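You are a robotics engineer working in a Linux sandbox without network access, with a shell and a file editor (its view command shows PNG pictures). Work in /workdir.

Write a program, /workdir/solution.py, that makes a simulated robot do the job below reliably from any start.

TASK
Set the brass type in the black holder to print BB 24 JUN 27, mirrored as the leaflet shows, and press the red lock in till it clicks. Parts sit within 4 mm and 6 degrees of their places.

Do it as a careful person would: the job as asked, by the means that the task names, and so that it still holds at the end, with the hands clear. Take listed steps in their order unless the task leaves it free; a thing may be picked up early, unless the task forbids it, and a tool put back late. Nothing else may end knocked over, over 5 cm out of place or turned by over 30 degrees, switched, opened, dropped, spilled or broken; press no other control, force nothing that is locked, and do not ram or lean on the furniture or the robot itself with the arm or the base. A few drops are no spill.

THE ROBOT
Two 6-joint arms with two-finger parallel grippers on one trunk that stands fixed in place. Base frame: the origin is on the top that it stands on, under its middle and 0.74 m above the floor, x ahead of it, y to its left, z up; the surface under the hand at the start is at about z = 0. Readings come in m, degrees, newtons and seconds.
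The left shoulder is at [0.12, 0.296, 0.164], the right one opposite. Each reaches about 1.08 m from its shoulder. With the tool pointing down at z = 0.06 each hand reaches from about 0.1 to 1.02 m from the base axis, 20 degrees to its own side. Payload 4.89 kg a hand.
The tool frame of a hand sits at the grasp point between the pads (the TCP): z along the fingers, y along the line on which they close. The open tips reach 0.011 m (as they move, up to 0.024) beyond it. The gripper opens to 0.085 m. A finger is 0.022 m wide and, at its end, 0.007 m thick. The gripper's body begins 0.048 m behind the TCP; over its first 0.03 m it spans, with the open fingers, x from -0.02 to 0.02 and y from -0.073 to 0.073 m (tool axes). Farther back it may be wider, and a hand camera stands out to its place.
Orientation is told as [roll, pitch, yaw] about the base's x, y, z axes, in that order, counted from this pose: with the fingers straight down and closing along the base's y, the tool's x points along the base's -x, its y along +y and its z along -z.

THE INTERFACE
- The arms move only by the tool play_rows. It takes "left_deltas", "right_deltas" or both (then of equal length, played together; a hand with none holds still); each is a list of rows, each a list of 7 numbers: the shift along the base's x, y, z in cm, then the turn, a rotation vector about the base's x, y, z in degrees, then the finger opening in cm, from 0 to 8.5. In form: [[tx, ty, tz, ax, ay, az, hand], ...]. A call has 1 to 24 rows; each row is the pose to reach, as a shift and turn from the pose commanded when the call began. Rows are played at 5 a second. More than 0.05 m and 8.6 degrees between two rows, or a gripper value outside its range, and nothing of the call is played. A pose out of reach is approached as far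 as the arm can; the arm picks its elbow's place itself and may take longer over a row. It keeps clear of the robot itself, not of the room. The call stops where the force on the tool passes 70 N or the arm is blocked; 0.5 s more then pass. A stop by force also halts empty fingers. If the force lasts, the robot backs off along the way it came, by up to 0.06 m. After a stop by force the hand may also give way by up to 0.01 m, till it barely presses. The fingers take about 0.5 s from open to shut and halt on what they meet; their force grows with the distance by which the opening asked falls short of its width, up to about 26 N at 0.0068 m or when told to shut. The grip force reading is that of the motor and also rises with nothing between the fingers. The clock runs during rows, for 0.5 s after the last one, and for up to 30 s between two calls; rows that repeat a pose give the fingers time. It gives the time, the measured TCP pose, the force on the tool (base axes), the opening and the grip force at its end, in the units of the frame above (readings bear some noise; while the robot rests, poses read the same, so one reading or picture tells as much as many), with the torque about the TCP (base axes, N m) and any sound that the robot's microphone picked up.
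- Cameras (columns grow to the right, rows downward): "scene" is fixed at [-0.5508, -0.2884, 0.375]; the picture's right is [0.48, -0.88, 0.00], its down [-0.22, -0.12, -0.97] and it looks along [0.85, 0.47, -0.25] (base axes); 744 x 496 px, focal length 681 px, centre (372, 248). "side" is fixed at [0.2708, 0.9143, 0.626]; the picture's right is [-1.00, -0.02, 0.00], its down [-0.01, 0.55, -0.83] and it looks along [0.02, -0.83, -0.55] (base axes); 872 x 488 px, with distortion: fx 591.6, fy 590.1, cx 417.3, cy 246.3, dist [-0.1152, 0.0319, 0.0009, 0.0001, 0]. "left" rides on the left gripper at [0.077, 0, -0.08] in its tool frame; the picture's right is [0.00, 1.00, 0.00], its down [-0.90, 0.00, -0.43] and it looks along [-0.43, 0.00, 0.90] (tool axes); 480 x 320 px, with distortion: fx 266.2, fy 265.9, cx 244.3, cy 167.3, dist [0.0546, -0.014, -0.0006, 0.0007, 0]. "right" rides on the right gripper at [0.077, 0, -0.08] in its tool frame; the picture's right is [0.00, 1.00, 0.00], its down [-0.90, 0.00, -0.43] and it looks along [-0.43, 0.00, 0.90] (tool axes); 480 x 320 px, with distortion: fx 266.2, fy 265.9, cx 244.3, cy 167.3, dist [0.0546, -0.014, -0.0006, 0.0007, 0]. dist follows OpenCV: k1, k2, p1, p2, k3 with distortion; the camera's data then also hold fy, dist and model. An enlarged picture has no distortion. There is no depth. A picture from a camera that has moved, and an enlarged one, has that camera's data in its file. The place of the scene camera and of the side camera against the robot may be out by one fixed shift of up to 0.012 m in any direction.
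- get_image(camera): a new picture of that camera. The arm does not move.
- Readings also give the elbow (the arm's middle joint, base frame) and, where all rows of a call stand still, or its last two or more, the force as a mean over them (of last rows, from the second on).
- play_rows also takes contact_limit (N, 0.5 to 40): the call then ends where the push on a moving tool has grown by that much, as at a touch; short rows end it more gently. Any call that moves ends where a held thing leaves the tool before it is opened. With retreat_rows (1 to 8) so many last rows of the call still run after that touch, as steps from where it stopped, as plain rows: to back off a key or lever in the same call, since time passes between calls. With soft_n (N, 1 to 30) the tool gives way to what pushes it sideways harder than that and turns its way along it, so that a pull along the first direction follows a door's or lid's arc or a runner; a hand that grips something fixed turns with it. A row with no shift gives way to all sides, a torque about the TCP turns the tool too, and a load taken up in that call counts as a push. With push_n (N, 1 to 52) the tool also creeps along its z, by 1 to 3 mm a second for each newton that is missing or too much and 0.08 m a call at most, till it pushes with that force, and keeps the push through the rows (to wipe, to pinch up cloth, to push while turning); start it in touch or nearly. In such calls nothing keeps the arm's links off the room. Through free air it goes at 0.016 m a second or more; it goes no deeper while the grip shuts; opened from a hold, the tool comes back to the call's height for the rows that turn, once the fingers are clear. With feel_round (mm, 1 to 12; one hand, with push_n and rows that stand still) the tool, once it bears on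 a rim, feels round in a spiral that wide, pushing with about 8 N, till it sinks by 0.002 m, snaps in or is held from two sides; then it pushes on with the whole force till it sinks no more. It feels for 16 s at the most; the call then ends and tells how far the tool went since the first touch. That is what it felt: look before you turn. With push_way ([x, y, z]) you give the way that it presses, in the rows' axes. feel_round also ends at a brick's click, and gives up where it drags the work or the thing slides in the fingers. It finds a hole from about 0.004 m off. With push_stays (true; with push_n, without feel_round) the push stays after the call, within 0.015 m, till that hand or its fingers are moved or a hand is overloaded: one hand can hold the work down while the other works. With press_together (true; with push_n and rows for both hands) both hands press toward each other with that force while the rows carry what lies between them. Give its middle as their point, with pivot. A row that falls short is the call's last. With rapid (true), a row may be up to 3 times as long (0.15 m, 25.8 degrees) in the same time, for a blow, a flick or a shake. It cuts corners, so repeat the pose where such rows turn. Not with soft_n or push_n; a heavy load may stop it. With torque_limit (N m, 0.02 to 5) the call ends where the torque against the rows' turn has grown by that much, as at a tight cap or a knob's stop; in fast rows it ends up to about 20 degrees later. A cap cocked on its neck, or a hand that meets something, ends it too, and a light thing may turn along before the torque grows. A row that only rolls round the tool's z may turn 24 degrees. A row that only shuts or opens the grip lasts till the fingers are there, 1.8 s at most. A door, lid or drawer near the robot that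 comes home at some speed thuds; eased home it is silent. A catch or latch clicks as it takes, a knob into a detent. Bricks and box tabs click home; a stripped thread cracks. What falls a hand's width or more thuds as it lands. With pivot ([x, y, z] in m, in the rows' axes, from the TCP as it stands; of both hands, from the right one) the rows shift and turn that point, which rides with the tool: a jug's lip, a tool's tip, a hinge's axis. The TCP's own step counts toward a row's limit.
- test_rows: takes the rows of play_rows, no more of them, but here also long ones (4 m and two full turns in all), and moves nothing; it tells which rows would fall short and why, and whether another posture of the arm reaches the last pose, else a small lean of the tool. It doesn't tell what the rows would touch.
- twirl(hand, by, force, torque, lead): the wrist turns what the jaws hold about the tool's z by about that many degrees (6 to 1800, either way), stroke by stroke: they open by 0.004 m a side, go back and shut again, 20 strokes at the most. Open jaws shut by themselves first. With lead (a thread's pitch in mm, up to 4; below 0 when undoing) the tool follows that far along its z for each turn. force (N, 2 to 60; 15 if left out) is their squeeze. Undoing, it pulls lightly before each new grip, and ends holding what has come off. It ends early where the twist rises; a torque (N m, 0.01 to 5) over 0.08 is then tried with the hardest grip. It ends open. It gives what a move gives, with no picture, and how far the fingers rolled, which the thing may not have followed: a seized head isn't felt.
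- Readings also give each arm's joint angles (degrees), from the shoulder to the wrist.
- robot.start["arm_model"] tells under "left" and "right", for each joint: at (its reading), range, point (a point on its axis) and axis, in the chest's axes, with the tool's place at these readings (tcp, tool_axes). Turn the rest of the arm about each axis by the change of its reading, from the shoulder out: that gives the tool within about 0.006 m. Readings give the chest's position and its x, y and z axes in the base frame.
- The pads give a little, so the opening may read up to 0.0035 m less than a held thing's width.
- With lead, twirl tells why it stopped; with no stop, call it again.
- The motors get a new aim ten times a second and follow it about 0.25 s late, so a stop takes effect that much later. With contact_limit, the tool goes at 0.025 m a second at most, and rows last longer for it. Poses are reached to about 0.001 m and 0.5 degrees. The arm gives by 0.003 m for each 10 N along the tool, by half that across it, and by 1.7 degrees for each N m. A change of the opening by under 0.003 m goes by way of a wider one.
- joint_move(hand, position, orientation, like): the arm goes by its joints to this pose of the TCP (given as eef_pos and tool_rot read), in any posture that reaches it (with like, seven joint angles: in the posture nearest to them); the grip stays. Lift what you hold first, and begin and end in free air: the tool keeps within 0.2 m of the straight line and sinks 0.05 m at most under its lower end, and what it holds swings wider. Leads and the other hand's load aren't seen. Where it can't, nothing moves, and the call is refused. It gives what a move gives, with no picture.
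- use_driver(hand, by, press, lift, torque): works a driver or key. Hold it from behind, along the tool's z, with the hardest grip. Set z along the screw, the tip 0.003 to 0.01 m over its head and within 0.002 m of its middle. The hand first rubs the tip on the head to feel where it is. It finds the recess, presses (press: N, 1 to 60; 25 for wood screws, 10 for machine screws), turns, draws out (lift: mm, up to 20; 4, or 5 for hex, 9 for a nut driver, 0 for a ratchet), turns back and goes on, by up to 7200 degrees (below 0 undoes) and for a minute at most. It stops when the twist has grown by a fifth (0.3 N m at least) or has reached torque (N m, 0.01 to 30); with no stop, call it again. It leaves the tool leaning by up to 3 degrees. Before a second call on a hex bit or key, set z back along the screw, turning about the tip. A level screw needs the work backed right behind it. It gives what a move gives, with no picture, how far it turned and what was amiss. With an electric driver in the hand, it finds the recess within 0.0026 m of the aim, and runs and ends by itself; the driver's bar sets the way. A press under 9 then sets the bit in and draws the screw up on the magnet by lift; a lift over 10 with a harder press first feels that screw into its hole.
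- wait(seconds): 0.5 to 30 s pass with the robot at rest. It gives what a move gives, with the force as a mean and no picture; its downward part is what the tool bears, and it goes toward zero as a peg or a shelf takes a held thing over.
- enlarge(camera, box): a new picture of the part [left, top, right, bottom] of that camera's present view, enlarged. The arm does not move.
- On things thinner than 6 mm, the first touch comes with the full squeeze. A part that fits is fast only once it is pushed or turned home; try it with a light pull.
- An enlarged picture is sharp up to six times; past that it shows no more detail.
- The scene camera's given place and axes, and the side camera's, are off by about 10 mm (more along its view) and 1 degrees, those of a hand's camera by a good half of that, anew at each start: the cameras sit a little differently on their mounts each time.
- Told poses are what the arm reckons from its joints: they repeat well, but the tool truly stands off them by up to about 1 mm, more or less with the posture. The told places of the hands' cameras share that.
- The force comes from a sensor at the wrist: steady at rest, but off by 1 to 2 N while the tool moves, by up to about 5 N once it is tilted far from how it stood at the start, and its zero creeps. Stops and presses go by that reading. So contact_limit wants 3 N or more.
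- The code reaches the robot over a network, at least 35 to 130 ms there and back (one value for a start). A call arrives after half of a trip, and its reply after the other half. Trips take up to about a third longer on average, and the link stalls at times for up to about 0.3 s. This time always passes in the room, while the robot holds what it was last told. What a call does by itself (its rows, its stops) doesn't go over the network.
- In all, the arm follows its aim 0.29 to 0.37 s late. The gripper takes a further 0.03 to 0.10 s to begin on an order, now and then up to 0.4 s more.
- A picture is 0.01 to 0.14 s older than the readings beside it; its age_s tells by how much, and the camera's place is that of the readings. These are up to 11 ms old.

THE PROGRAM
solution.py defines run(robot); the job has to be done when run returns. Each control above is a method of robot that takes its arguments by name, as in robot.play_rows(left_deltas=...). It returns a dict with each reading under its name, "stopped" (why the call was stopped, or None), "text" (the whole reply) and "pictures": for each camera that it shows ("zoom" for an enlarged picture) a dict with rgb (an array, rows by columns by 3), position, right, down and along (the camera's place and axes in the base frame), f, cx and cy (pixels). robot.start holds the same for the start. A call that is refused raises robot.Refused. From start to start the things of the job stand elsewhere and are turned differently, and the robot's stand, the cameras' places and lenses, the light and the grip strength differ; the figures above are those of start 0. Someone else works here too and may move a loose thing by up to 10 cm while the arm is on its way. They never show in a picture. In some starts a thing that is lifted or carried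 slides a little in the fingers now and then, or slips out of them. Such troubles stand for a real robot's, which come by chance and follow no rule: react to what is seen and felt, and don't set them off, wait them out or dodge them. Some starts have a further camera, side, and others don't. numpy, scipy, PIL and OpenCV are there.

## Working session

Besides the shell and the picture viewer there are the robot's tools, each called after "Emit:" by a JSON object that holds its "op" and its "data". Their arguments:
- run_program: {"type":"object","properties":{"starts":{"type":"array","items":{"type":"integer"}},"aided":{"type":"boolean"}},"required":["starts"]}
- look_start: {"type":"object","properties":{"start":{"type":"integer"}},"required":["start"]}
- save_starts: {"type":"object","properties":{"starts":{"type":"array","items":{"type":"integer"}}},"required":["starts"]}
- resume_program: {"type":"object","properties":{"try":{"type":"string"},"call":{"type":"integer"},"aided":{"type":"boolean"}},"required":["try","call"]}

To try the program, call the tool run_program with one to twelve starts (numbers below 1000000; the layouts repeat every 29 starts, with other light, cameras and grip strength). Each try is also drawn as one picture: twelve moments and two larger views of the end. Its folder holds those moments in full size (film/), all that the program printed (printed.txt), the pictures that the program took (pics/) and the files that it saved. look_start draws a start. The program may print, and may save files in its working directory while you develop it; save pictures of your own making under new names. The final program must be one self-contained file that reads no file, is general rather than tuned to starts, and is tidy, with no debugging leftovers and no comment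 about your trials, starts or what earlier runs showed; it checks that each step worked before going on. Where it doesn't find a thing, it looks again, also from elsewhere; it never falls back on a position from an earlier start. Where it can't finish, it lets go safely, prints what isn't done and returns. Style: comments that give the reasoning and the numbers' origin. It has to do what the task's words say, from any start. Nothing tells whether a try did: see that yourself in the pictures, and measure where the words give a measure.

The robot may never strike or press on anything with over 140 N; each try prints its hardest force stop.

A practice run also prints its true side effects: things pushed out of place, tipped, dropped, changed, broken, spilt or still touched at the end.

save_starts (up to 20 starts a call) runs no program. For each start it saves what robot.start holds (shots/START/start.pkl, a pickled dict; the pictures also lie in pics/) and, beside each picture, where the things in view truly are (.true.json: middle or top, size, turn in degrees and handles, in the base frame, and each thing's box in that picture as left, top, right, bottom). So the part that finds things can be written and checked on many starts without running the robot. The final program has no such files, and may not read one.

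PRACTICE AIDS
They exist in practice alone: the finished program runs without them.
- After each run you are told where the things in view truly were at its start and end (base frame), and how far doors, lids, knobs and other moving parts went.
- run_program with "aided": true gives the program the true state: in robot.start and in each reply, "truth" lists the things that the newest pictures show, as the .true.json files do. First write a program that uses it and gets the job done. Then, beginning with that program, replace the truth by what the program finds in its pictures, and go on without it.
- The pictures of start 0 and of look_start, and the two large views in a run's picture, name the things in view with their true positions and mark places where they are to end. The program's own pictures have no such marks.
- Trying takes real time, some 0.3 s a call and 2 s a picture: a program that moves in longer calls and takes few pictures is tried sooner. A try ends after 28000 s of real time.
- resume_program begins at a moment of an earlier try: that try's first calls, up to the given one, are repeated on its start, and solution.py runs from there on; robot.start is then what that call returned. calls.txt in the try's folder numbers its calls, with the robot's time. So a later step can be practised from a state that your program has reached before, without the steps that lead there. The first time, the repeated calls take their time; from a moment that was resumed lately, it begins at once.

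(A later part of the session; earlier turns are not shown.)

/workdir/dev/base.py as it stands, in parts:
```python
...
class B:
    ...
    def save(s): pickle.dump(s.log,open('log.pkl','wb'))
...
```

Emit:
{"op": "run_program", "data": {"starts": [3001,3002,3003,3004,3005,3006,3007,3008,3009,3010]}}

```text
start 3001: the program ran to its end; ended at 276 s after 255 calls; force stops 0; side effects: none; picture: runs/052_start3001/film.png
truly, at the start (base frame, m): figure seven type slug middle [0.436, 0.099, 0.013], turned 167.0 degrees; figure two type slug middle [0.437, 0.155, 0.013], turned -127.0 degrees; june type slug middle [0.202, -0.01, 0.013], turned 179.0 degrees; figure four type slug middle [0.444, 0.386, 0.013], turned -164.0 degrees; figure two type slug middle [0.254, 0.169, 0.018], turned 87.0 degrees; best before type slug middle [0.167, -0.127, 0.013], turned -159.0 degrees; type lock middle [0.417, -0.034, 0.017], turned 33.0 degrees; leaflet middle [0.595, -0.057, 0.133], turned -86.0 degrees; january type slug middle [0.36, -0.315, 0.018], turned -87.0 degrees; word tray middle [0.325, -0.27, 0.006], turned -90.0 degrees; july type slug middle [0.29, -0.225, 0.018], turned -88.0 degrees; figure three type slug middle [0.31, 0.261, 0.018], turned -77.0 degrees
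truly, at the end (base frame, m): figure seven type slug middle [0.325, 0.073, 0.029], turned -90.0 degrees; figure two type slug middle [0.325, -0.02, 0.029], turned -90.0 degrees; june type slug middle [0.325, 0.026, 0.029], turned -90.0 degrees; figure four type slug middle [0.325, -0.004, 0.029], turned -90.0 degrees; figure two type slug middle [0.325, 0.056, 0.029], turned -90.0 degrees; best before type slug middle [0.325, -0.044, 0.029], turned -90.0 degrees; type lock middle [0.325, -0.071, 0.033], turned -90.0 degrees; january type slug middle [0.36, -0.315, 0.018], turned -87.0 degrees
The holder prints BB 24 JUN 27 and the lock has clicked.

start 3002: the program ran to its end; ended at 319 s after 326 calls; force stops 0; side effects: none; picture: runs/052_start3002/film.png
truly, at the start (base frame, m): figure seven type slug middle [0.252, 0.03, 0.013], turned -84.0 degrees; figure two type slug middle [0.424, 0.041, 0.013], turned 109.0 degrees; june type slug middle [0.241, -0.071, 0.013], turned 74.0 degrees; figure four type slug middle [0.429, 0.116, 0.013], turned 95.0 degrees; figure two type slug middle [0.457, 0.268, 0.013], turned 78.0 degrees; best before type slug middle [0.472, -0.166, 0.013], turned 79.0 degrees; type lock middle [0.204, -0.235, 0.017], turned 158.0 degrees; leaflet middle [0.619, -0.042, 0.133], turned -85.0 degrees; figure three type slug middle [0.36, 0.27, 0.018], turned -92.0 degrees; figure tray middle [0.325, 0.27, 0.006], turned -90.0 degrees; figure five type slug middle [0.29, 0.335, 0.018], turned -88.0 degrees; january type slug middle [0.36, -0.315, 0.018], turned -87.0 degrees; word tray middle [0.325, -0.27, 0.006], turned -90.0 degrees
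truly, at the end (base frame, m): figure seven type slug middle [0.325, 0.073, 0.029], turned -90.0 degrees; figure two type slug middle [0.325, 0.056, 0.029], turned -90.0 degrees; june type slug middle [0.325, 0.025, 0.029], turned -90.0 degrees; figure four type slug middle [0.325, -0.005, 0.029], turned -90.0 degrees; figure two type slug middle [0.325, -0.022, 0.029], turned -90.0 degrees; best before type slug middle [0.325, -0.045, 0.029], turned -91.0 degrees; type lock middle [0.325, -0.071, 0.033], turned -91.0 degrees; figure five type slug middle [0.29, 0.335, 0.018], turned -88.0 degrees; january type slug middle [0.36, -0.315, 0.018], turned -87.0 degrees; figure three type slug middle [0.36, 0.27, 0.018], turned -92.0 degrees
The holder prints BB 24 JUN 27 and the lock has clicked.

start 3003: the program ran to its end; ended at 312 s after 391 calls; force stops 0; side effects: none; picture: runs/052_start3003/film.png
truly, at the start (base frame, m): figure seven type slug middle [0.154, 0.031, 0.013], turned 104.0 degrees; figure two type slug middle [0.129, 0.12, 0.013], turned -66.0 degrees; june type slug middle [0.24, -0.041, 0.013], turned 142.0 degrees; figure four type slug middle [0.147, 0.3, 0.013], turned -93.0 degrees; figure two type slug middle [0.449, 0.08, 0.013], turned 27.0 degrees; best before type slug middle [0.436, -0.307, 0.013], turned -173.0 degrees; type lock middle [0.463, -0.005, 0.017], turned 10.0 degrees; figure three type slug middle [0.36, 0.27, 0.018], turned -92.0 degrees; leaflet middle [0.613, -0.05, 0.133], turned -94.0 degrees; figure tray middle [0.325, 0.27, 0.006], turned -90.0 degrees; figure five type slug middle [0.29, 0.335, 0.018], turned -88.0 degrees; january type slug middle [0.36, -0.315, 0.018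], turned -87.0 degrees; word tray middle [0.325, -0.27, 0.006], turned -90.0 degrees; july type slug middle [0.29, -0.225, 0.018], turned -88.0 degrees
truly, at the end (base frame, m): figure seven type slug middle [0.325, 0.073, 0.029], turned -90.0 degrees; figure two type slug middle [0.325, -0.021, 0.029], turned -90.0 degrees; june type slug middle [0.325, 0.026, 0.029], turned -90.0 degrees; figure four type slug middle [0.325, -0.004, 0.029], turned -90.0 degrees; figure two type slug middle [0.325, 0.056, 0.029], turned -90.0 degrees; best before type slug middle [0.325, -0.044, 0.029], turned -90.0 degrees; type lock middle [0.325, -0.071, 0.033], turned -90.0 degrees; figure five type slug middle [0.29, 0.335, 0.018], turned -88.0 degrees; january type slug middle [0.36, -0.315, 0.018], turned -87.0 degrees; figure three type slug middle [0.36, 0.27, 0.018], turned -92.0 degrees
The holder prints BB 24 JUN 27 and the lock has clicked.

start 3004: the program ran to its end; ended at 374 s after 341 calls; force stops 0; side effects: none; picture: runs/052_start3004/film.png
truly, at the start (base frame, m): figure seven type slug middle [0.147, 0.062, 0.013], turned -173.0 degrees; figure two type slug middle [0.468, 0.154, 0.013], turned 22.0 degrees; june type slug middle [0.09, -0.23, 0.013], turned 96.0 degrees; figure four type slug middle [0.556, 0.354, 0.013], turned 172.0 degrees; figure two type slug middle [0.226, 0.114, 0.013], turned 164.0 degrees; best before type slug middle [0.389, -0.055, 0.018], turned -104.0 degrees; type lock middle [0.416, 0.199, 0.017], turned -165.0 degrees; leaflet middle [0.607, 0.103, 0.133], turned -93.0 degrees; figure three type slug middle [0.36, 0.37, 0.018], turned -92.0 degrees; january type slug middle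 [0.401, -0.189, 0.018], turned -91.0 degrees; word tray middle [0.369, -0.142, 0.006], turned -94.0 degrees; july type slug middle [0.337, -0.095, 0.018], turned -92.0 degrees; figure tray middle [0.325, 0.37, 0.006], turned -90.0 degrees; figure five type slug middle [0.29, 0.435, 0.018], turned -88.0 degrees
truly, at the end (base frame, m): figure seven type slug middle [0.325, 0.173, 0.029], turned -90.0 degrees; figure two type slug middle [0.325, 0.079, 0.029], turned -90.0 degrees; june type slug middle [0.325, 0.126, 0.029], turned -90.0 degrees; figure four type slug middle [0.325, 0.096, 0.029], turned -90.0 degrees; figure two type slug middle [0.325, 0.156, 0.029], turned -90.0 degrees; best before type slug middle [0.325, 0.056, 0.029], turned -90.0 degrees; type lock middle [0.325, 0.029, 0.033], turned 90.0 degrees; figure five type slug middle [0.29, 0.435, 0.018], turned -88.0 degrees; figure three type slug middle [0.36, 0.37, 0.018], turned -92.0 degrees; figure tray middle [0.325, 0.37, 0.006], turned -90.0 degrees
The holder prints BB 24 JUN 27 and the lock has clicked.

start 3005: the program ran to its end; ended at 304 s after 256 calls; force stops 0; side effects: none; picture: runs/052_start3005/film.png
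truly, at the start (base frame, m): figure seven type slug middle [0.494, 0.255, 0.013], turned 171.0 degrees; figure two type slug middle [0.296, 0.356, 0.018], turned -61.0 degrees; june type slug middle [0.447, 0.071, 0.013], turned -176.0 degrees; figure four type slug middle [0.565, 0.224, 0.013], turned 148.0 degrees; figure two type slug middle [0.215, 0.045, 0.013], turned 95.0 degrees; best before type slug middle [0.263, -0.184, 0.018], turned 97.0 degrees; type lock middle [0.162, 0.029, 0.017], turned 13.0 degrees; leaflet middle [0.612, -0.047, 0.133], turned -94.0 degrees; figure three type slug middle [0.28, 0.317, 0.018], turned -103.0 degrees; figure tray middle [0.246, 0.324, 0.006], turned -101.0 degrees; figure five type slug middle [0.224, 0.394, 0.018], turned -99.0 degrees
truly, at the end (base frame, m): figure seven type slug middle [0.325, 0.123, 0.029], turned -90.0 degrees; figure two type slug middle [0.325, 0.03, 0.029], turned -90.0 degrees; june type slug middle [0.325, 0.076, 0.029], turned -90.0 degrees; figure four type slug middle [0.325, 0.046, 0.029], turned -90.0 degrees; figure two type slug middle [0.325, 0.106, 0.029], turned -90.0 degrees; best before type slug middle [0.325, 0.006, 0.029], turned -90.0 degrees; type lock middle [0.325, -0.021, 0.033], turned -90.0 degrees; figure five type slug middle [0.224, 0.394, 0.018], turned -99.0 degrees; figure three type slug middle [0.28, 0.317, 0.018], turned -103.0 degrees; figure tray middle [0.246, 0.324, 0.006], turned -101.0 degrees
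The holder prints BB 24 JUN 27 and the lock has clicked.

start 3006: the program ran to its end; ended at 330 s after 283 calls; force stops 0; side effects: none; picture: runs/052_start3006/film.png
truly, at the start (base frame, m): figure seven type slug middle [0.202, 0.143, 0.013], turned 171.0 degrees; figure two type slug middle [0.413, 0.334, 0.018], turned -38.0 degrees; june type slug middle [0.19, 0.032, 0.013], turned 112.0 degrees; figure four type slug middle [0.445, 0.035, 0.013], turned -140.0 degrees; figure two type slug middle [0.239, -0.07, 0.013], turned 124.0 degrees; best before type slug middle [0.458, -0.117, 0.013], turned -176.0 degrees; type lock middle [0.135, -0.007, 0.017], turned 98.0 degrees; leaflet middle [0.6, -0.093, 0.133], turned -86.0 degrees; figure three type slug middle [0.397, 0.276, 0.018], turned -116.0 degrees; january type slug middle [0.36, -0.315, 0.018], turned -87.0 degrees; july type slug middle [0.29, -0.225, 0.018], turned -88.0 degrees; word tray middle [0.325, -0.27, 0.006], turned -90.0 degrees; figure five type slug middle [0.361, 0.364, 0.018], turned -112.0 degrees; figure tray middle [0.366, 0.29, 0.006], turned -114.0 degrees
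truly, at the end (base frame, m): figure seven type slug middle [0.325, 0.073, 0.029], turned -90.0 degrees; figure two type slug middle [0.325, -0.021, 0.029], turned -90.0 degrees; june type slug middle [0.325, 0.026, 0.029], turned -90.0 degrees; figure four type slug middle [0.325, -0.004, 0.029], turned -90.0 degrees; figure two type slug middle [0.325, 0.056, 0.029], turned -90.0 degrees; best before type slug middle [0.325, -0.044, 0.029], turned -90.0 degrees; type lock middle [0.325, -0.071, 0.033], turned -90.0 degrees; figure five type slug middle [0.361, 0.364, 0.018], turned -112.0 degrees; january type slug middle [0.36, -0.315, 0.018], turned -87.0 degrees; figure three type slug middle [0.397, 0.276, 0.018], turned -116.0 degrees; figure tray middle [0.366, 0.29, 0.006], turned -114.0 degrees
The holder prints BB 24 JUN 27 and the lock has clicked.

start 3007: the program ran to its end; ended at 458 s after 535 calls; force stops 0; side effects: none; picture: runs/052_start3007/film.png
truly, at the start (base frame, m): figure seven type slug middle [0.359, -0.079, 0.013], turned 84.0 degrees; figure two type slug middle [0.258, 0.362, 0.013], turned -50.0 degrees; june type slug middle [0.065, -0.182, 0.013], turned -16.0 degrees; figure four type slug middle [0.355, 0.179, 0.013], turned 7.0 degrees; figure two type slug middle [0.302, -0.019, 0.013], turned -165.0 degrees; best before type slug middle [0.322, -0.121, 0.013], turned 92.0 degrees; type lock middle [0.325, -0.183, 0.017], turned -149.0 degrees; leaflet middle [0.529, -0.017, 0.133], turned -99.0 degrees; figure three type slug middle [0.26, 0.17, 0.018], turned -92.0 degrees; january type slug middle [0.26, -0.415, 0.018], turned -87.0 degrees; figure tray middle [0.225, 0.17, 0.006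], turned -90.0 degrees; word tray middle [0.225, -0.37, 0.006], turned -90.0 degrees
truly, at the end (base frame, m): figure seven type slug middle [0.225, -0.027, 0.029], turned -90.0 degrees; figure two type slug middle [0.225, -0.121, 0.029], turned -90.0 degrees; june type slug middle [0.225, -0.074, 0.029], turned -90.0 degrees; figure four type slug middle [0.225, -0.104, 0.029], turned -90.0 degrees; figure two type slug middle [0.225, -0.044, 0.029], turned -90.0 degrees; best before type slug middle [0.225, -0.144, 0.029], turned -90.0 degrees; type lock middle [0.225, -0.171, 0.033], turned 90.0 degrees; january type slug middle [0.26, -0.415, 0.018], turned -87.0 degrees; word tray middle [0.225, -0.37, 0.006], turned -90.0 degrees
Trying again: JUN is no longer where it was seen.
Trying again: BB slipped out of the fingers.
The holder prints BB 24 JUN 27 and the lock has clicked.

start 3008: the program ran to its end; ended at 339 s after 342 calls; force stops 0; side effects: none; picture: runs/052_start3008/film.png
truly, at the start (base frame, m): figure seven type slug middle [0.382, -0.068, 0.013], turned 168.0 degrees; figure two type slug middle [0.147, -0.151, 0.013], turned -1.0 degrees; june type slug middle [0.399, -0.127, 0.013], turned 118.0 degrees; figure four type slug middle [0.145, 0.053, 0.018], turned -120.0 degrees; figure two type slug middle [0.296, 0.313, 0.013], turned -107.0 degrees; best before type slug middle [0.232, -0.182, 0.013], turned 63.0 degrees; type lock middle [0.148, -0.207, 0.017], turned -25.0 degrees; leaflet middle [0.586, 0.02, 0.133], turned -87.0 degrees; january type slug middle [0.36, -0.415, 0.018], turned -87.0 degrees; word tray middle [0.325, -0.37, 0.006], turned -90.0 degrees; july type slug middle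 [0.29, -0.325, 0.018], turned -88.0 degrees; figure three type slug middle [0.224, 0.034, 0.018], turned -108.0 degrees; figure five type slug middle [0.174, 0.116, 0.018], turned -104.0 degrees
truly, at the end (base frame, m): figure seven type slug middle [0.325, -0.027, 0.029], turned -90.0 degrees; figure two type slug middle [0.325, -0.044, 0.029], turned -90.0 degrees; june type slug middle [0.325, -0.074, 0.029], turned -90.0 degrees; figure four type slug middle [0.325, -0.104, 0.029], turned -90.0 degrees; figure two type slug middle [0.325, -0.12, 0.029], turned -90.0 degrees; best before type slug middle [0.325, -0.144, 0.029], turned -90.0 degrees; type lock middle [0.325, -0.171, 0.033], turned 90.0 degrees; january type slug middle [0.36, -0.415, 0.018], turned -87.0 degrees; word tray middle [0.325, -0.37, 0.006], turned -90.0 degrees; july type slug middle [0.29, -0.325, 0.018], turned -88.0 degrees
Trying again: 2 is no longer where it was seen.
The holder prints BB 24 JUN 27 and the lock has clicked.

start 3009: the program ran to its end; ended at 442 s after 507 calls; force stops 0; side effects: none; picture: runs/052_start3009/film.png
truly, at the start (base frame, m): figure seven type slug middle [0.153, 0.25, 0.013], turned 14.0 degrees; figure two type slug middle [0.228, 0.136, 0.013], turned -101.0 degrees; june type slug middle [0.19, -0.167, 0.013], turned 158.0 degrees; figure four type slug middle [0.282, 0.346, 0.018], turned -124.0 degrees; figure two type slug middle [0.209, -0.019, 0.013], turned -82.0 degrees; best before type slug middle [0.47, 0.044, 0.013], turned -114.0 degrees; type lock middle [0.46, 0.098, 0.017], turned -158.0 degrees; leaflet middle [0.621, 0.081, 0.133], turned -84.0 degrees; figure three type slug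 middle [0.365, 0.353, 0.018], turned -91.0 degrees; january type slug middle [0.36, -0.265, 0.018], turned -87.0 degrees; figure tray middle [0.33, 0.353, 0.006], turned -89.0 degrees; word tray middle [0.325, -0.22, 0.006], turned -90.0 degrees; july type slug middle [0.29, -0.175, 0.018], turned -88.0 degrees; figure five type slug middle [0.294, 0.417, 0.018], turned -87.0 degrees
truly, at the end (base frame, m): figure seven type slug middle [0.325, 0.123, 0.029], turned -90.0 degrees; figure two type slug middle [0.325, 0.106, 0.029], turned -90.0 degrees; june type slug middle [0.325, 0.076, 0.029], turned -90.0 degrees; figure four type slug middle [0.325, 0.046, 0.029], turned -90.0 degrees; figure two type slug middle [0.325, 0.029, 0.029], turned -90.0 degrees; best before type slug middle [0.325, 0.006, 0.029], turned -90.0 degrees; type lock middle [0.325, -0.021, 0.033], turned 90.0 degrees; figure five type slug middle [0.294, 0.418, 0.018], turned -88.0 degrees; figure three type slug middle [0.365, 0.353, 0.018], turned -92.0 degrees; figure tray middle [0.33, 0.353, 0.006], turned -90.0 degrees
Trying again: 7 slipped out of the fingers.
Trying again: 7 slipped out of the fingers.
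Trying again: JUN is no longer where it was seen.
The holder prints BB 24 JUN 27 and the lock has clicked.

start 3010: the program ran to its end; ended at 415 s after 370 calls; force stops 0; side effects: none; picture: runs/052_start3010/film.png
truly, at the start (base frame, m): figure seven type slug middle [0.145, 0.131, 0.018], turned 58.0 degrees; figure two type slug middle [0.159, -0.037, 0.013], turned -82.0 degrees; june type slug middle [0.168, -0.248, 0.018], turned 48.0 degrees; figure four type slug middle [0.392, -0.036, 0.013], turned 169.0 degrees; figure two type slug middle [0.429, 0.17, 0.013], turned 65.0 degrees; best before type slug middle [0.38, -0.219, 0.013], turned 12.0 degrees; type lock middle [0.218, -0.009, 0.017], turned -44.0 degrees; leaflet middle [0.618, -0.085, 0.133], turned -100.0 degrees; january type slug middle [0.24, -0.291, 0.018], turned -107.0 degrees; figure three type slug middle [0.246, 0.196, 0.018], turned -116.0 degrees; word tray middle [0.222, -0.237, 0.006], turned -110.0 degrees; july type slug middle [0.205, -0.182, 0.018], turned -108.0 degrees; figure five type slug middle [0.208, 0.283, 0.018], turned -112.0 degrees; figure tray middle [0.214, 0.21, 0.006], turned -114.0 degrees
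truly, at the end (base frame, m): figure seven type slug middle [0.325, 0.073, 0.029], turned -90.0 degrees; figure two type slug middle [0.325, 0.056, 0.029], turned -90.0 degrees; june type slug middle [0.325, 0.026, 0.029], turned -90.0 degrees; figure four type slug middle [0.325, -0.004, 0.029], turned -89.0 degrees; figure two type slug middle [0.325, -0.021, 0.029], turned -90.0 degrees; best before type slug middle [0.325, -0.044, 0.029], turned -90.0 degrees; type lock middle [0.325, -0.071, 0.033], turned 90.0 degrees
Trying again: 2 slipped out of the fingers.
The holder prints BB 24 JUN 27 and the lock has clicked.
```

```bash
cd /workdir && cmp solution.py dev/final_052.py && echo same && wc solution.py && ls runs | tail -12
```

```text
same
 1889 11802 90318 solution.py
050_start95
051_start95
052_start3001
052_start3002
052_start3003
052_start3004
052_start3005
052_start3006
052_start3007
052_start3008
052_start3009
052_start3010
```

View /workdir/runs/052_start3009/film.png

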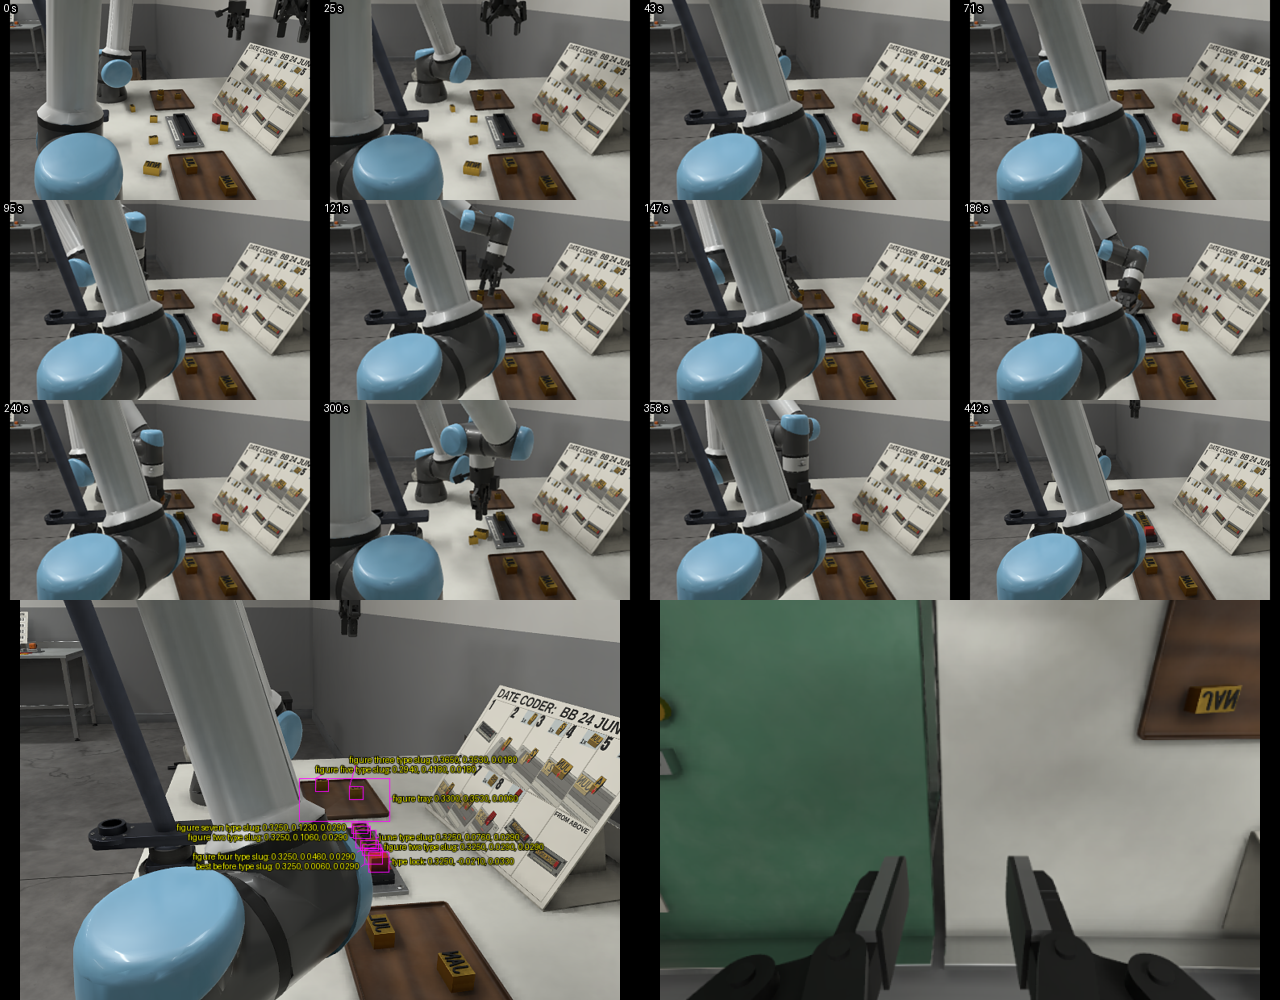

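Emit:
{"op": "run_program", "data": {"starts": [3011,3012,3013,3014,3015,3016,3017,3018,3019,3020]}}

```text
start 3011: the program ran to its end; ended at 358 s after 434 calls; force stops 0; side effects: none; picture: runs/053_start3011/film.png
truly, at the start (base frame, m): figure seven type slug middle [0.173, 0.145, 0.013], turned -30.0 degrees; figure two type slug middle [0.198, 0.297, 0.018], turned 148.0 degrees; june type slug middle [0.396, -0.243, 0.018], turned 111.0 degrees; figure four type slug middle [0.35, 0.324, 0.018], turned 52.0 degrees; figure two type slug middle [0.441, 0.22, 0.013], turned 106.0 degrees; best before type slug middle [0.154, -0.296, 0.013], turned 1.0 degrees; type lock middle [0.229, 0.076, 0.017], turned -91.0 degrees; leaflet middle [0.617, 0.078, 0.133], turned -82.0 degrees; figure three type slug middle [0.311, 0.303, 0.018], turned -115.0 degrees; january type slug middle [0.386, -0.322, 0.018], turned -77.0 degrees; figure tray middle [0.279, 0.317, 0.006], turned -113.0 degrees; figure five type slug middle [0.272, 0.391, 0.018], turned -111.0 degrees; word tray middle [0.344, -0.284, 0.006], turned -80.0 degrees; july type slug middle [0.302, -0.246, 0.018], turned -78.0 degrees
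truly, at the end (base frame, m): figure seven type slug middle [0.325, 0.073, 0.029], turned -90.0 degrees; figure two type slug middle [0.325, -0.021, 0.029], turned -90.0 degrees; june type slug middle [0.325, 0.026, 0.029], turned -90.0 degrees; figure four type slug middle [0.325, -0.004, 0.029], turned -90.0 degrees; figure two type slug middle [0.325, 0.056, 0.029], turned -90.0 degrees; best before type slug middle [0.325, -0.044, 0.029], turned -90.0 degrees; type lock middle [0.325, -0.071, 0.033], turned 90.0 degrees; figure five type slug middle [0.272, 0.391, 0.018], turned -111.0 degrees; january type slug middle [0.386, -0.322, 0.018], turned -77.0 degrees; figure three type slug middle [0.311, 0.303, 0.018], turned -115.0 degrees; figure tray middle [0.279, 0.317, 0.006], turned -113.0 degrees
The holder prints BB 24 JUN 27 and the lock has clicked.

start 3012: the program ran to its end; ended at 411 s after 385 calls; force stops 0; side effects: none; picture: runs/053_start3012/film.png
truly, at the start (base frame, m): figure seven type slug middle [0.402, 0.174, 0.013], turned -10.0 degrees; figure two type slug middle [0.164, 0.21, 0.013], turned 64.0 degrees; june type slug middle [0.476, -0.123, 0.013], turned -34.0 degrees; figure four type slug middle [0.45, 0.167, 0.013], turned 70.0 degrees; figure two type slug middle [0.164, 0.051, 0.013], turned 173.0 degrees; best before type slug middle [0.428, 0.09, 0.013], turned -170.0 degrees; type lock middle [0.237, 0.215, 0.017], turned -126.0 degrees; leaflet middle [0.64, 0.13, 0.133], turned -90.0 degrees; figure three type slug middle [0.36, 0.37, 0.018], turned -92.0 degrees; january type slug middle [0.36, -0.215, 0.018], turned -87.0 degrees; word tray middle [0.325, -0.17, 0.006], turned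 -90.0 degrees; july type slug middle [0.29, -0.125, 0.018], turned -88.0 degrees; figure tray middle [0.325, 0.37, 0.006], turned -90.0 degrees; figure five type slug middle [0.29, 0.435, 0.018], turned -88.0 degrees
truly, at the end (base frame, m): figure seven type slug middle [0.325, 0.173, 0.029], turned -90.0 degrees; figure two type slug middle [0.325, 0.156, 0.029], turned -90.0 degrees; june type slug middle [0.325, 0.126, 0.029], turned -90.0 degrees; figure four type slug middle [0.325, 0.096, 0.029], turned -90.0 degrees; figure two type slug middle [0.325, 0.08, 0.029], turned -90.0 degrees; best before type slug middle [0.325, 0.056, 0.029], turned -90.0 degrees; type lock middle [0.325, 0.029, 0.033], turned 90.0 degrees; figure five type slug middle [0.29, 0.435, 0.018], turned -88.0 degrees; figure three type slug middle [0.36, 0.37, 0.018], turned -92.0 degrees; figure tray middle [0.325, 0.37, 0.006], turned -90.0 degrees
Trying again: 2 slipped out of the fingers.
The holder prints BB 24 JUN 27 and the lock has clicked.

start 3013: the program ran to its end; ended at 396 s after 382 calls; force stops 0; side effects: none; picture: runs/053_start3013/film.png
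truly, at the start (base frame, m): figure seven type slug middle [0.394, 0.308, 0.013], turned -133.0 degrees; figure two type slug middle [0.4, 0.464, 0.013], turned 25.0 degrees; june type slug middle [0.133, -0.17, 0.013], turned 29.0 degrees; figure four type slug middle [0.292, 0.384, 0.018], turned -135.0 degrees; figure two type slug middle [0.388, 0.112, 0.013], turned -149.0 degrees; best before type slug middle [0.107, -0.232, 0.013], turned -149.0 degrees; type lock middle [0.198, -0.06, 0.017], turned 136.0 degrees; leaflet middle [0.54, 0.134, 0.133], turned -89.0 degrees; january type slug middle [0.31, -0.265, 0.018], turned -87.0 degrees; word tray middle [0.275, -0.22, 0.006], turned -90.0 degrees; july type slug middle [0.24, -0.175, 0.018], turned -88.0 degrees
truly, at the end (base frame, m): figure seven type slug middle [0.275, 0.123, 0.029], turned -90.0 degrees; figure two type slug middle [0.275, 0.03, 0.029], turned -90.0 degrees; june type slug middle [0.275, 0.076, 0.029], turned -90.0 degrees; figure four type slug middle [0.275, 0.046, 0.029], turned -90.0 degrees; figure two type slug middle [0.275, 0.106, 0.029], turned -90.0 degrees; best before type slug middle [0.275, 0.006, 0.029], turned -90.0 degrees; type lock middle [0.275, -0.021, 0.033], turned -90.0 degrees; figure five type slug middle [0.225, 0.363, 0.018], turned -96.0 degrees; figure three type slug middle [0.286, 0.289, 0.018], turned -100.0 degrees
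Trying again: the fingers did not come down beside 4.
The holder prints BB 24 JUN 27 and the lock has clicked.

start 3014: the program ran to its end; ended at 431 s after 410 calls; force stops 0; side effects: none; picture: runs/053_start3014/film.png
truly, at the start (base frame, m): figure seven type slug middle [0.224, -0.09, 0.013], turned 135.0 degrees; figure two type slug middle [0.436, 0.029, 0.013], turned 62.0 degrees; june type slug middle [0.248, 0.038, 0.013], turned 29.0 degrees; figure four type slug middle [0.222, 0.116, 0.013], turned -102.0 degrees; figure two type slug middle [0.14, 0.017, 0.013], turned 71.0 degrees; best before type slug middle [0.229, -0.026, 0.013], turned 14.0 degrees; type lock middle [0.469, -0.1, 0.017], turned -164.0 degrees; leaflet middle [0.634, -0.087, 0.133], turned -84.0 degrees; january type slug middle [0.36, -0.315, 0.018], turned -87.0 degrees; word tray middle [0.325, -0.27, 0.006], turned -90.0 degrees; figure three type slug middle [0.36, 0.27, 0.018], turned -92.0 degrees; july type slug middle [0.29, -0.225, 0.018], turned -88.0 degrees; figure tray middle [0.325, 0.27, 0.006], turned -90.0 degrees
truly, at the end (base frame, m): figure seven type slug middle [0.325, 0.073, 0.029], turned -90.0 degrees; figure two type slug middle [0.325, 0.056, 0.029], turned -90.0 degrees; june type slug middle [0.325, 0.026, 0.029], turned -90.0 degrees; figure four type slug middle [0.325, -0.004, 0.029], turned -90.0 degrees; figure two type slug middle [0.325, -0.021, 0.029], turned -90.0 degrees; best before type slug middle [0.325, -0.044, 0.029], turned -90.0 degrees; type lock middle [0.325, -0.071, 0.033], turned 90.0 degrees; figure five type slug middle [0.29, 0.335, 0.018], turned -88.0 degrees; january type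 slug middle [0.36, -0.315, 0.018], turned -87.0 degrees; figure three type slug middle [0.36, 0.27, 0.018], turned -92.0 degrees
Trying again: 7 is no longer where it was seen.
Trying again: 7 slipped out of the fingers.
Trying again: 7 is no longer where it was seen.
The holder prints BB 24 JUN 27 and the lock has clicked.

start 3015: the program ran to its end; ended at 374 s after 342 calls; force stops 0; side effects: none; picture: runs/053_start3015/film.png
truly, at the start (base frame, m): figure seven type slug middle [0.04, -0.21, 0.013], turned -66.0 degrees; figure two type slug middle [0.11, 0.072, 0.013], turned -23.0 degrees; june type slug middle [0.328, -0.077, 0.013], turned 118.0 degrees; figure four type slug middle [0.28, 0.116, 0.018], turned -138.0 degrees; figure two type slug middle [0.288, 0.017, 0.013], turned 136.0 degrees; best before type slug middle [0.297, -0.158, 0.013], turned -93.0 degrees; type lock middle [0.348, -0.233, 0.017], turned 62.0 degrees; leaflet middle [0.506, 0.036, 0.133], turned -100.0 degrees; january type slug middle [0.26, -0.365, 0.018], turned -87.0 degrees; word tray middle [0.225, -0.32, 0.006], turned -90.0 degrees; july type slug middle [0.19, -0.275, 0.018], turned -88.0 degrees
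truly, at the end (base frame, m): figure two type slug middle [0.225, -0.07, 0.029], turned -90.0 degrees; june type slug middle [0.225, -0.024, 0.029], turned -90.0 degrees; figure four type slug middle [0.225, -0.054, 0.029], turned -90.0 degrees; figure two type slug middle [0.225, 0.006, 0.029], turned -90.0 degrees; best before type slug middle [0.225, -0.094, 0.029], turned -90.0 degrees; type lock middle [0.225, -0.121, 0.033], turned -90.0 degrees; january type slug middle [0.26, -0.365, 0.018], turned -87.0 degrees
The holder prints BB 24 JUN 27 and the lock has clicked.

start 3016: the program ran to its end; ended at 369 s after 303 calls; force stops 0; side effects: none; picture: runs/053_start3016/film.png
truly, at the start (base frame, m): figure seven type slug middle [0.443, 0.42, 0.013], turned -11.0 degrees; figure two type slug middle [0.393, 0.058, 0.013], turned 21.0 degrees; june type slug middle [0.161, -0.105, 0.013], turned 28.0 degrees; figure four type slug middle [0.066, 0.122, 0.013], turned 112.0 degrees; figure two type slug middle [0.219, 0.083, 0.013], turned -107.0 degrees; best before type slug middle [0.481, -0.217, 0.013], turned -19.0 degrees; type lock middle [0.205, 0.035, 0.017], turned -59.0 degrees; leaflet middle [0.595, 0.078, 0.133], turned -106.0 degrees; figure three type slug middle [0.36, 0.27, 0.018], turned -92.0 degrees; figure five type slug middle [0.29, 0.335, 0.018], turned -88.0 degrees; july type slug middle [0.29, -0.225, 0.018], turned -88.0 degrees; january type slug middle [0.36, -0.315, 0.018], turned -87.0 degrees; word tray middle [0.325, -0.27, 0.006], turned -90.0 degrees; figure tray middle [0.325, 0.27, 0.006], turned -90.0 degrees
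truly, at the end (base frame, m): figure seven type slug middle [0.325, 0.073, 0.029], turned -90.0 degrees; figure two type slug middle [0.325, 0.056, 0.029], turned -90.0 degrees; june type slug middle [0.325, 0.026, 0.029], turned -90.0 degrees; figure four type slug middle [0.325, -0.004, 0.029], turned -90.0 degrees; figure two type slug middle [0.325, -0.02, 0.029], turned -90.0 degrees; best before type slug middle [0.325, -0.044, 0.029], turned -90.0 degrees; type lock middle [0.325, -0.071, 0.033], turned 90.0 degrees; figure five type slug middle [0.29, 0.335, 0.018], turned -88.0 degrees; january type slug middle [0.36, -0.315, 0.018], turned -87.0 degrees; figure three type slug middle [0.36, 0.27, 0.018], turned -92.0 degrees
Trying again: 4 is no longer where it was seen.
The holder prints BB 24 JUN 27 and the lock has clicked.

start 3017: the program ran to its end; ended at 313 s after 261 calls; force stops 0; side effects: none; picture: runs/053_start3017/film.png
truly, at the start (base frame, m): figure seven type slug middle [0.371, -0.13, 0.013], turned -165.0 degrees; figure two type slug middle [0.14, 0.105, 0.013], turned 155.0 degrees; june type slug middle [0.109, -0.048, 0.013], turned 132.0 degrees; figure four type slug middle [0.083, 0.117, 0.013], turned -155.0 degrees; figure two type slug middle [0.365, 0.002, 0.013], turned 76.0 degrees; best before type slug middle [0.358, -0.073, 0.013], turned -122.0 degrees; type lock middle [0.074, -0.115, 0.017], turned 1.0 degrees; leaflet middle [0.511, 0.065, 0.133], turned -93.0 degrees; january type slug middle [0.31, -0.365, 0.018], turned -87.0 degrees; word tray middle [0.275, -0.32, 0.006], turned -90.0 degrees; figure three type slug middle [0.31, 0.22, 0.018], turned -92.0 degrees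; july type slug middle [0.24, -0.275, 0.018], turned -88.0 degrees; figure tray middle [0.275, 0.22, 0.006], turned -90.0 degrees
truly, at the end (base frame, m): figure seven type slug middle [0.275, 0.023, 0.029], turned -90.0 degrees; figure two type slug middle [0.275, -0.071, 0.029], turned -90.0 degrees; june type slug middle [0.275, -0.024, 0.029], turned -90.0 degrees; figure four type slug middle [0.275, -0.054, 0.029], turned -90.0 degrees; figure two type slug middle [0.275, 0.006, 0.029], turned -90.0 degrees; best before type slug middle [0.275, -0.094, 0.029], turned -90.0 degrees; type lock middle [0.275, -0.121, 0.033], turned -90.0 degrees; january type slug middle [0.31, -0.365, 0.018], turned -87.0 degrees; word tray middle [0.275, -0.32, 0.006], turned -90.0 degrees
The holder prints BB 24 JUN 27 and the lock has clicked.

start 3018: the program ran to its end; ended at 347 s after 396 calls; force stops 0; side effects: none; picture: runs/053_start3018/film.png
truly, at the start (base frame, m): figure seven type slug middle [0.211, 0.143, 0.013], turned 18.0 degrees; figure two type slug middle [0.416, 0.144, 0.013], turned -109.0 degrees; june type slug middle [0.332, -0.201, 0.018], turned 87.0 degrees; figure four type slug middle [0.184, 0.334, 0.013], turned -158.0 degrees; figure two type slug middle [0.387, 0.31, 0.018], turned 131.0 degrees; best before type slug middle [0.215, -0.165, 0.013], turned 174.0 degrees; type lock middle [0.429, 0.027, 0.017], turned -137.0 degrees; leaflet middle [0.632, 0.1, 0.133], turned -82.0 degrees; january type slug middle [0.418, -0.2, 0.018], turned -76.0 degrees; figure three type slug middle [0.418, 0.365, 0.018], turned -88.0 degrees; word tray middle [0.375, -0.163, 0.006], turned -79.0 degrees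; july type slug middle [0.332, -0.125, 0.018], turned -77.0 degrees; figure tray middle [0.383, 0.362, 0.006], turned -86.0 degrees; figure five type slug middle [0.343, 0.424, 0.018], turned -84.0 degrees
truly, at the end (base frame, m): figure seven type slug middle [0.325, 0.173, 0.029], turned -90.0 degrees; figure two type slug middle [0.325, 0.156, 0.029], turned -90.0 degrees; june type slug middle [0.325, 0.126, 0.029], turned -90.0 degrees; figure four type slug middle [0.325, 0.096, 0.029], turned -90.0 degrees; figure two type slug middle [0.325, 0.08, 0.029], turned -90.0 degrees; best before type slug middle [0.325, 0.056, 0.029], turned -90.0 degrees; type lock middle [0.325, 0.029, 0.033], turned 90.0 degrees; figure five type slug middle [0.343, 0.424, 0.018], turned -84.0 degrees; figure three type slug middle [0.418, 0.365, 0.018], turned -88.0 degrees; figure tray middle [0.383, 0.362, 0.006], turned -86.0 degrees
Trying again: 7 is no longer where it was seen.
The holder prints BB 24 JUN 27 and the lock has clicked.

start 3019: the program ran to its end; ended at 351 s after 397 calls; force stops 0; side effects: none; picture: runs/053_start3019/film.png
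truly, at the start (base frame, m): figure seven type slug middle [0.442, 0.348, 0.013], turned -152.0 degrees; figure two type slug middle [0.435, 0.135, 0.013], turned -97.0 degrees; june type slug middle [0.443, 0.054, 0.013], turned 53.0 degrees; figure four type slug middle [0.191, 0.287, 0.018], turned 148.0 degrees; figure two type slug middle [0.196, 0.041, 0.013], turned -180.0 degrees; best before type slug middle [0.099, -0.2, 0.013], turned 47.0 degrees; type lock middle [0.144, 0.001, 0.017], turned -174.0 degrees; leaflet middle [0.607, 0.2, 0.133], turned -95.0 degrees; figure three type slug middle [0.297, 0.347, 0.018], turned -114.0 degrees; figure five type slug middle [0.257, 0.433, 0.018], turned -110.0 degrees; figure tray middle [0.264, 0.36, 0.006], turned -112.0 degrees; january type slug middle [0.36, -0.215, 0.018], turned -87.0 degrees; july type slug middle [0.29, -0.125, 0.018], turned -88.0 degrees; word tray middle [0.325, -0.17, 0.006], turned -90.0 degrees
truly, at the end (base frame, m): figure seven type slug middle [0.325, 0.173, 0.029], turned -90.0 degrees; figure two type slug middle [0.325, 0.156, 0.029], turned -90.0 degrees; june type slug middle [0.325, 0.126, 0.029], turned -90.0 degrees; figure four type slug middle [0.325, 0.096, 0.029], turned -90.0 degrees; figure two type slug middle [0.325, 0.08, 0.029], turned -90.0 degrees; best before type slug middle [0.325, 0.056, 0.029], turned -90.0 degrees; type lock middle [0.325, 0.029, 0.033], turned -90.0 degrees; figure five type slug middle [0.257, 0.433, 0.018], turned -110.0 degrees; figure three type slug middle [0.297, 0.347, 0.018], turned -114.0 degrees; figure tray middle [0.264, 0.36, 0.006], turned -112.0 degrees
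Trying again: 4 is no longer where it was seen.
The holder prints BB 24 JUN 27 and the lock has clicked.

start 3020: the program ran to its end; ended at 407 s after 339 calls; force stops 0; side effects: none; picture: runs/053_start3020/film.png
truly, at the start (base frame, m): figure seven type slug middle [0.338, 0.103, 0.013], turned -142.0 degrees; figure two type slug middle [0.385, 0.206, 0.018], turned -54.0 degrees; june type slug middle [0.187, -0.069, 0.013], turned -83.0 degrees; figure four type slug middle [0.397, 0.06, 0.013], turned 131.0 degrees; figure two type slug middle [0.083, -0.044, 0.013], turned -96.0 degrees; best before type slug middle [0.094, -0.174, 0.013], turned -117.0 degrees; type lock middle [0.137, -0.027, 0.017], turned 22.0 degrees; leaflet middle [0.555, -0.109, 0.133], turned -97.0 degrees; january type slug middle [0.36, -0.365, 0.018], turned -87.0 degrees; word tray middle [0.325, -0.32, 0.006], turned -90.0 degrees; july type slug middle [0.29, -0.275, 0.018], turned -88.0 degrees; figure three type slug middle [0.364, 0.253, 0.018], turned -93.0 degrees; figure tray middle [0.329, 0.254, 0.006], turned -91.0 degrees
truly, at the end (base frame, m): figure seven type slug middle [0.325, 0.023, 0.029], turned -90.0 degrees; figure two type slug middle [0.325, 0.006, 0.029], turned -90.0 degrees; june type slug middle [0.325, -0.024, 0.029], turned -90.0 degrees; figure four type slug middle [0.325, -0.054, 0.029], turned -90.0 degrees; figure two type slug middle [0.325, -0.07, 0.029], turned -90.0 degrees; best before type slug middle [0.325, -0.094, 0.029], turned -90.0 degrees; type lock middle [0.325, -0.121, 0.033], turned -90.0 degrees; january type slug middle [0.36, -0.365, 0.018], turned -87.0 degrees; figure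 five type slug middle [0.296, 0.32, 0.018], turned -89.0 degrees; word tray middle [0.325, -0.32, 0.006], turned -90.0 degrees
Trying again: 7 slipped out of the fingers.
The holder prints BB 24 JUN 27 and the lock has clicked.
```

```bash
cd /workdir && cmp solution.py dev/final_052.py && echo same && ls runs/053_start3015 runs/053_start3015/film && ls runs/053_start3015/pics | tail -12 && tail -8 runs/053_start3015/calls.txt | cut -c1-220
```

```text
same
runs/053_start3015:
calls.txt
film
film.png
pics
printed.txt
solution.py

runs/053_start3015/film:
00_0s.png
01_23s.png
02_42s.png
03_67s.png
04_88s.png
05_118s.png
06_139s.png
07_175s.png
08_208s.png
09_260s.png
10_306s.png
11_374s.png
372_zoom.json
372_zoom.png
373_zoom.json
373_zoom.png
374_zoom.json
374_zoom.png
375_zoom.json
375_zoom.png
376_zoom.json
376_zoom.png
377_zoom.json
377_zoom.png
335 368.4 s enlarge
336 368.5 s enlarge
337 368.7 s enlarge
338 368.8 s enlarge
339 369.0 s enlarge
340 370.0 s play_rows
341 370.1 s test_rows
342 373.9 s play_rows
```

View /workdir/runs/053_start3015/film.png

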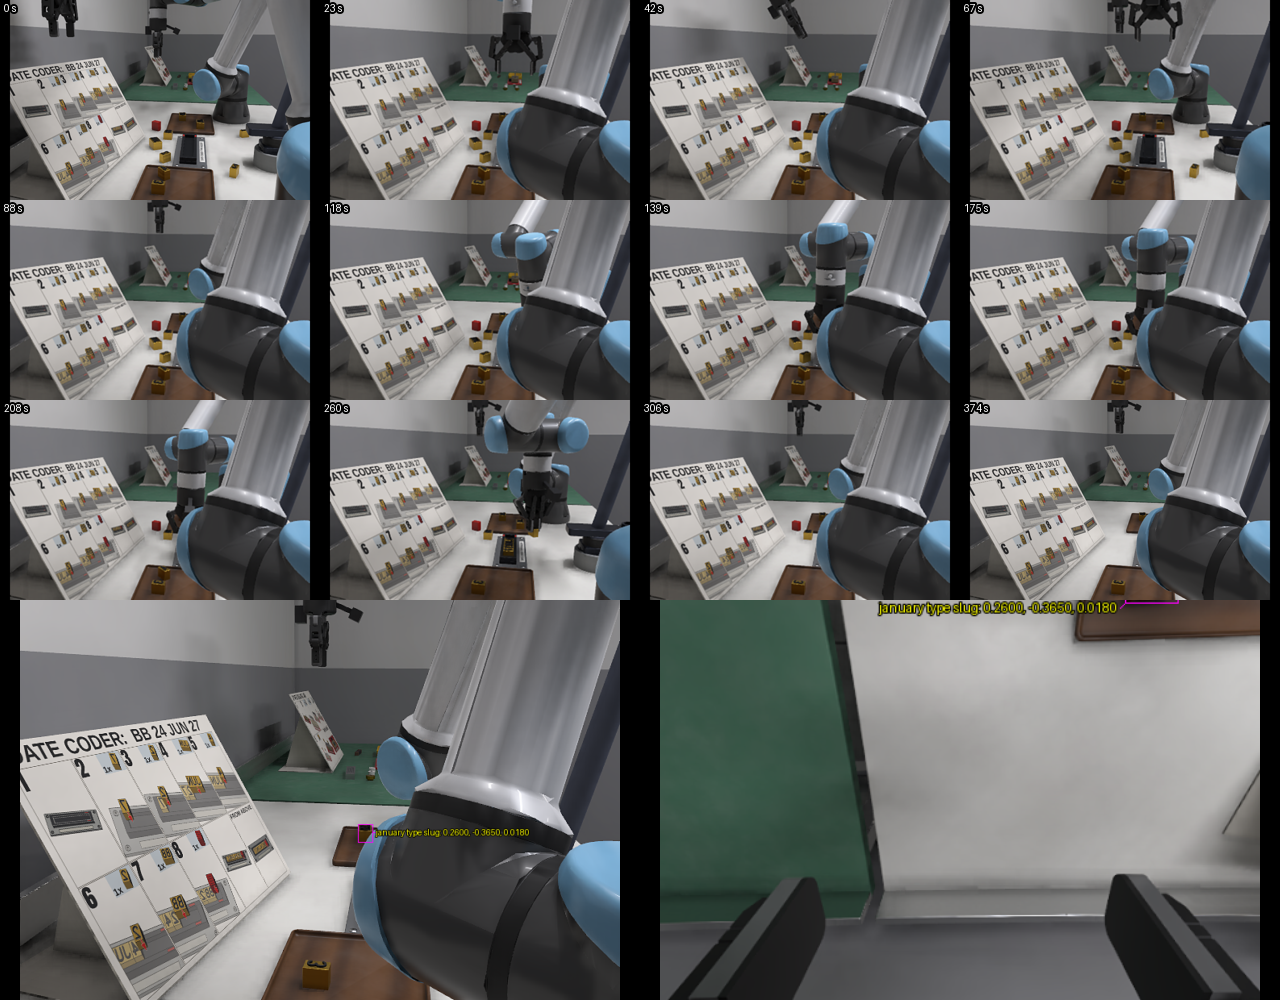

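```bash
cd /workdir && python3 - <<'E'
from PIL import Image, ImageDraw
import glob
fs=sorted(glob.glob('runs/053_start3015/pics/*.png'))[-12:]
W,H=480,320
o=Image.new('RGB',(W*3,H*4))
for i,f in enumerate(fs):
    im=Image.open(f).convert('RGB'); im.thumbnail((W,H)); ImageDraw.Draw(im).text((4,4),f.split('/')[-1],fill=(255,255,0))
    o.paste(im,((i%3)*W,(i//3)*H))
o.save('/tmp/end3015.png')
E
```

```text
(no output)
```

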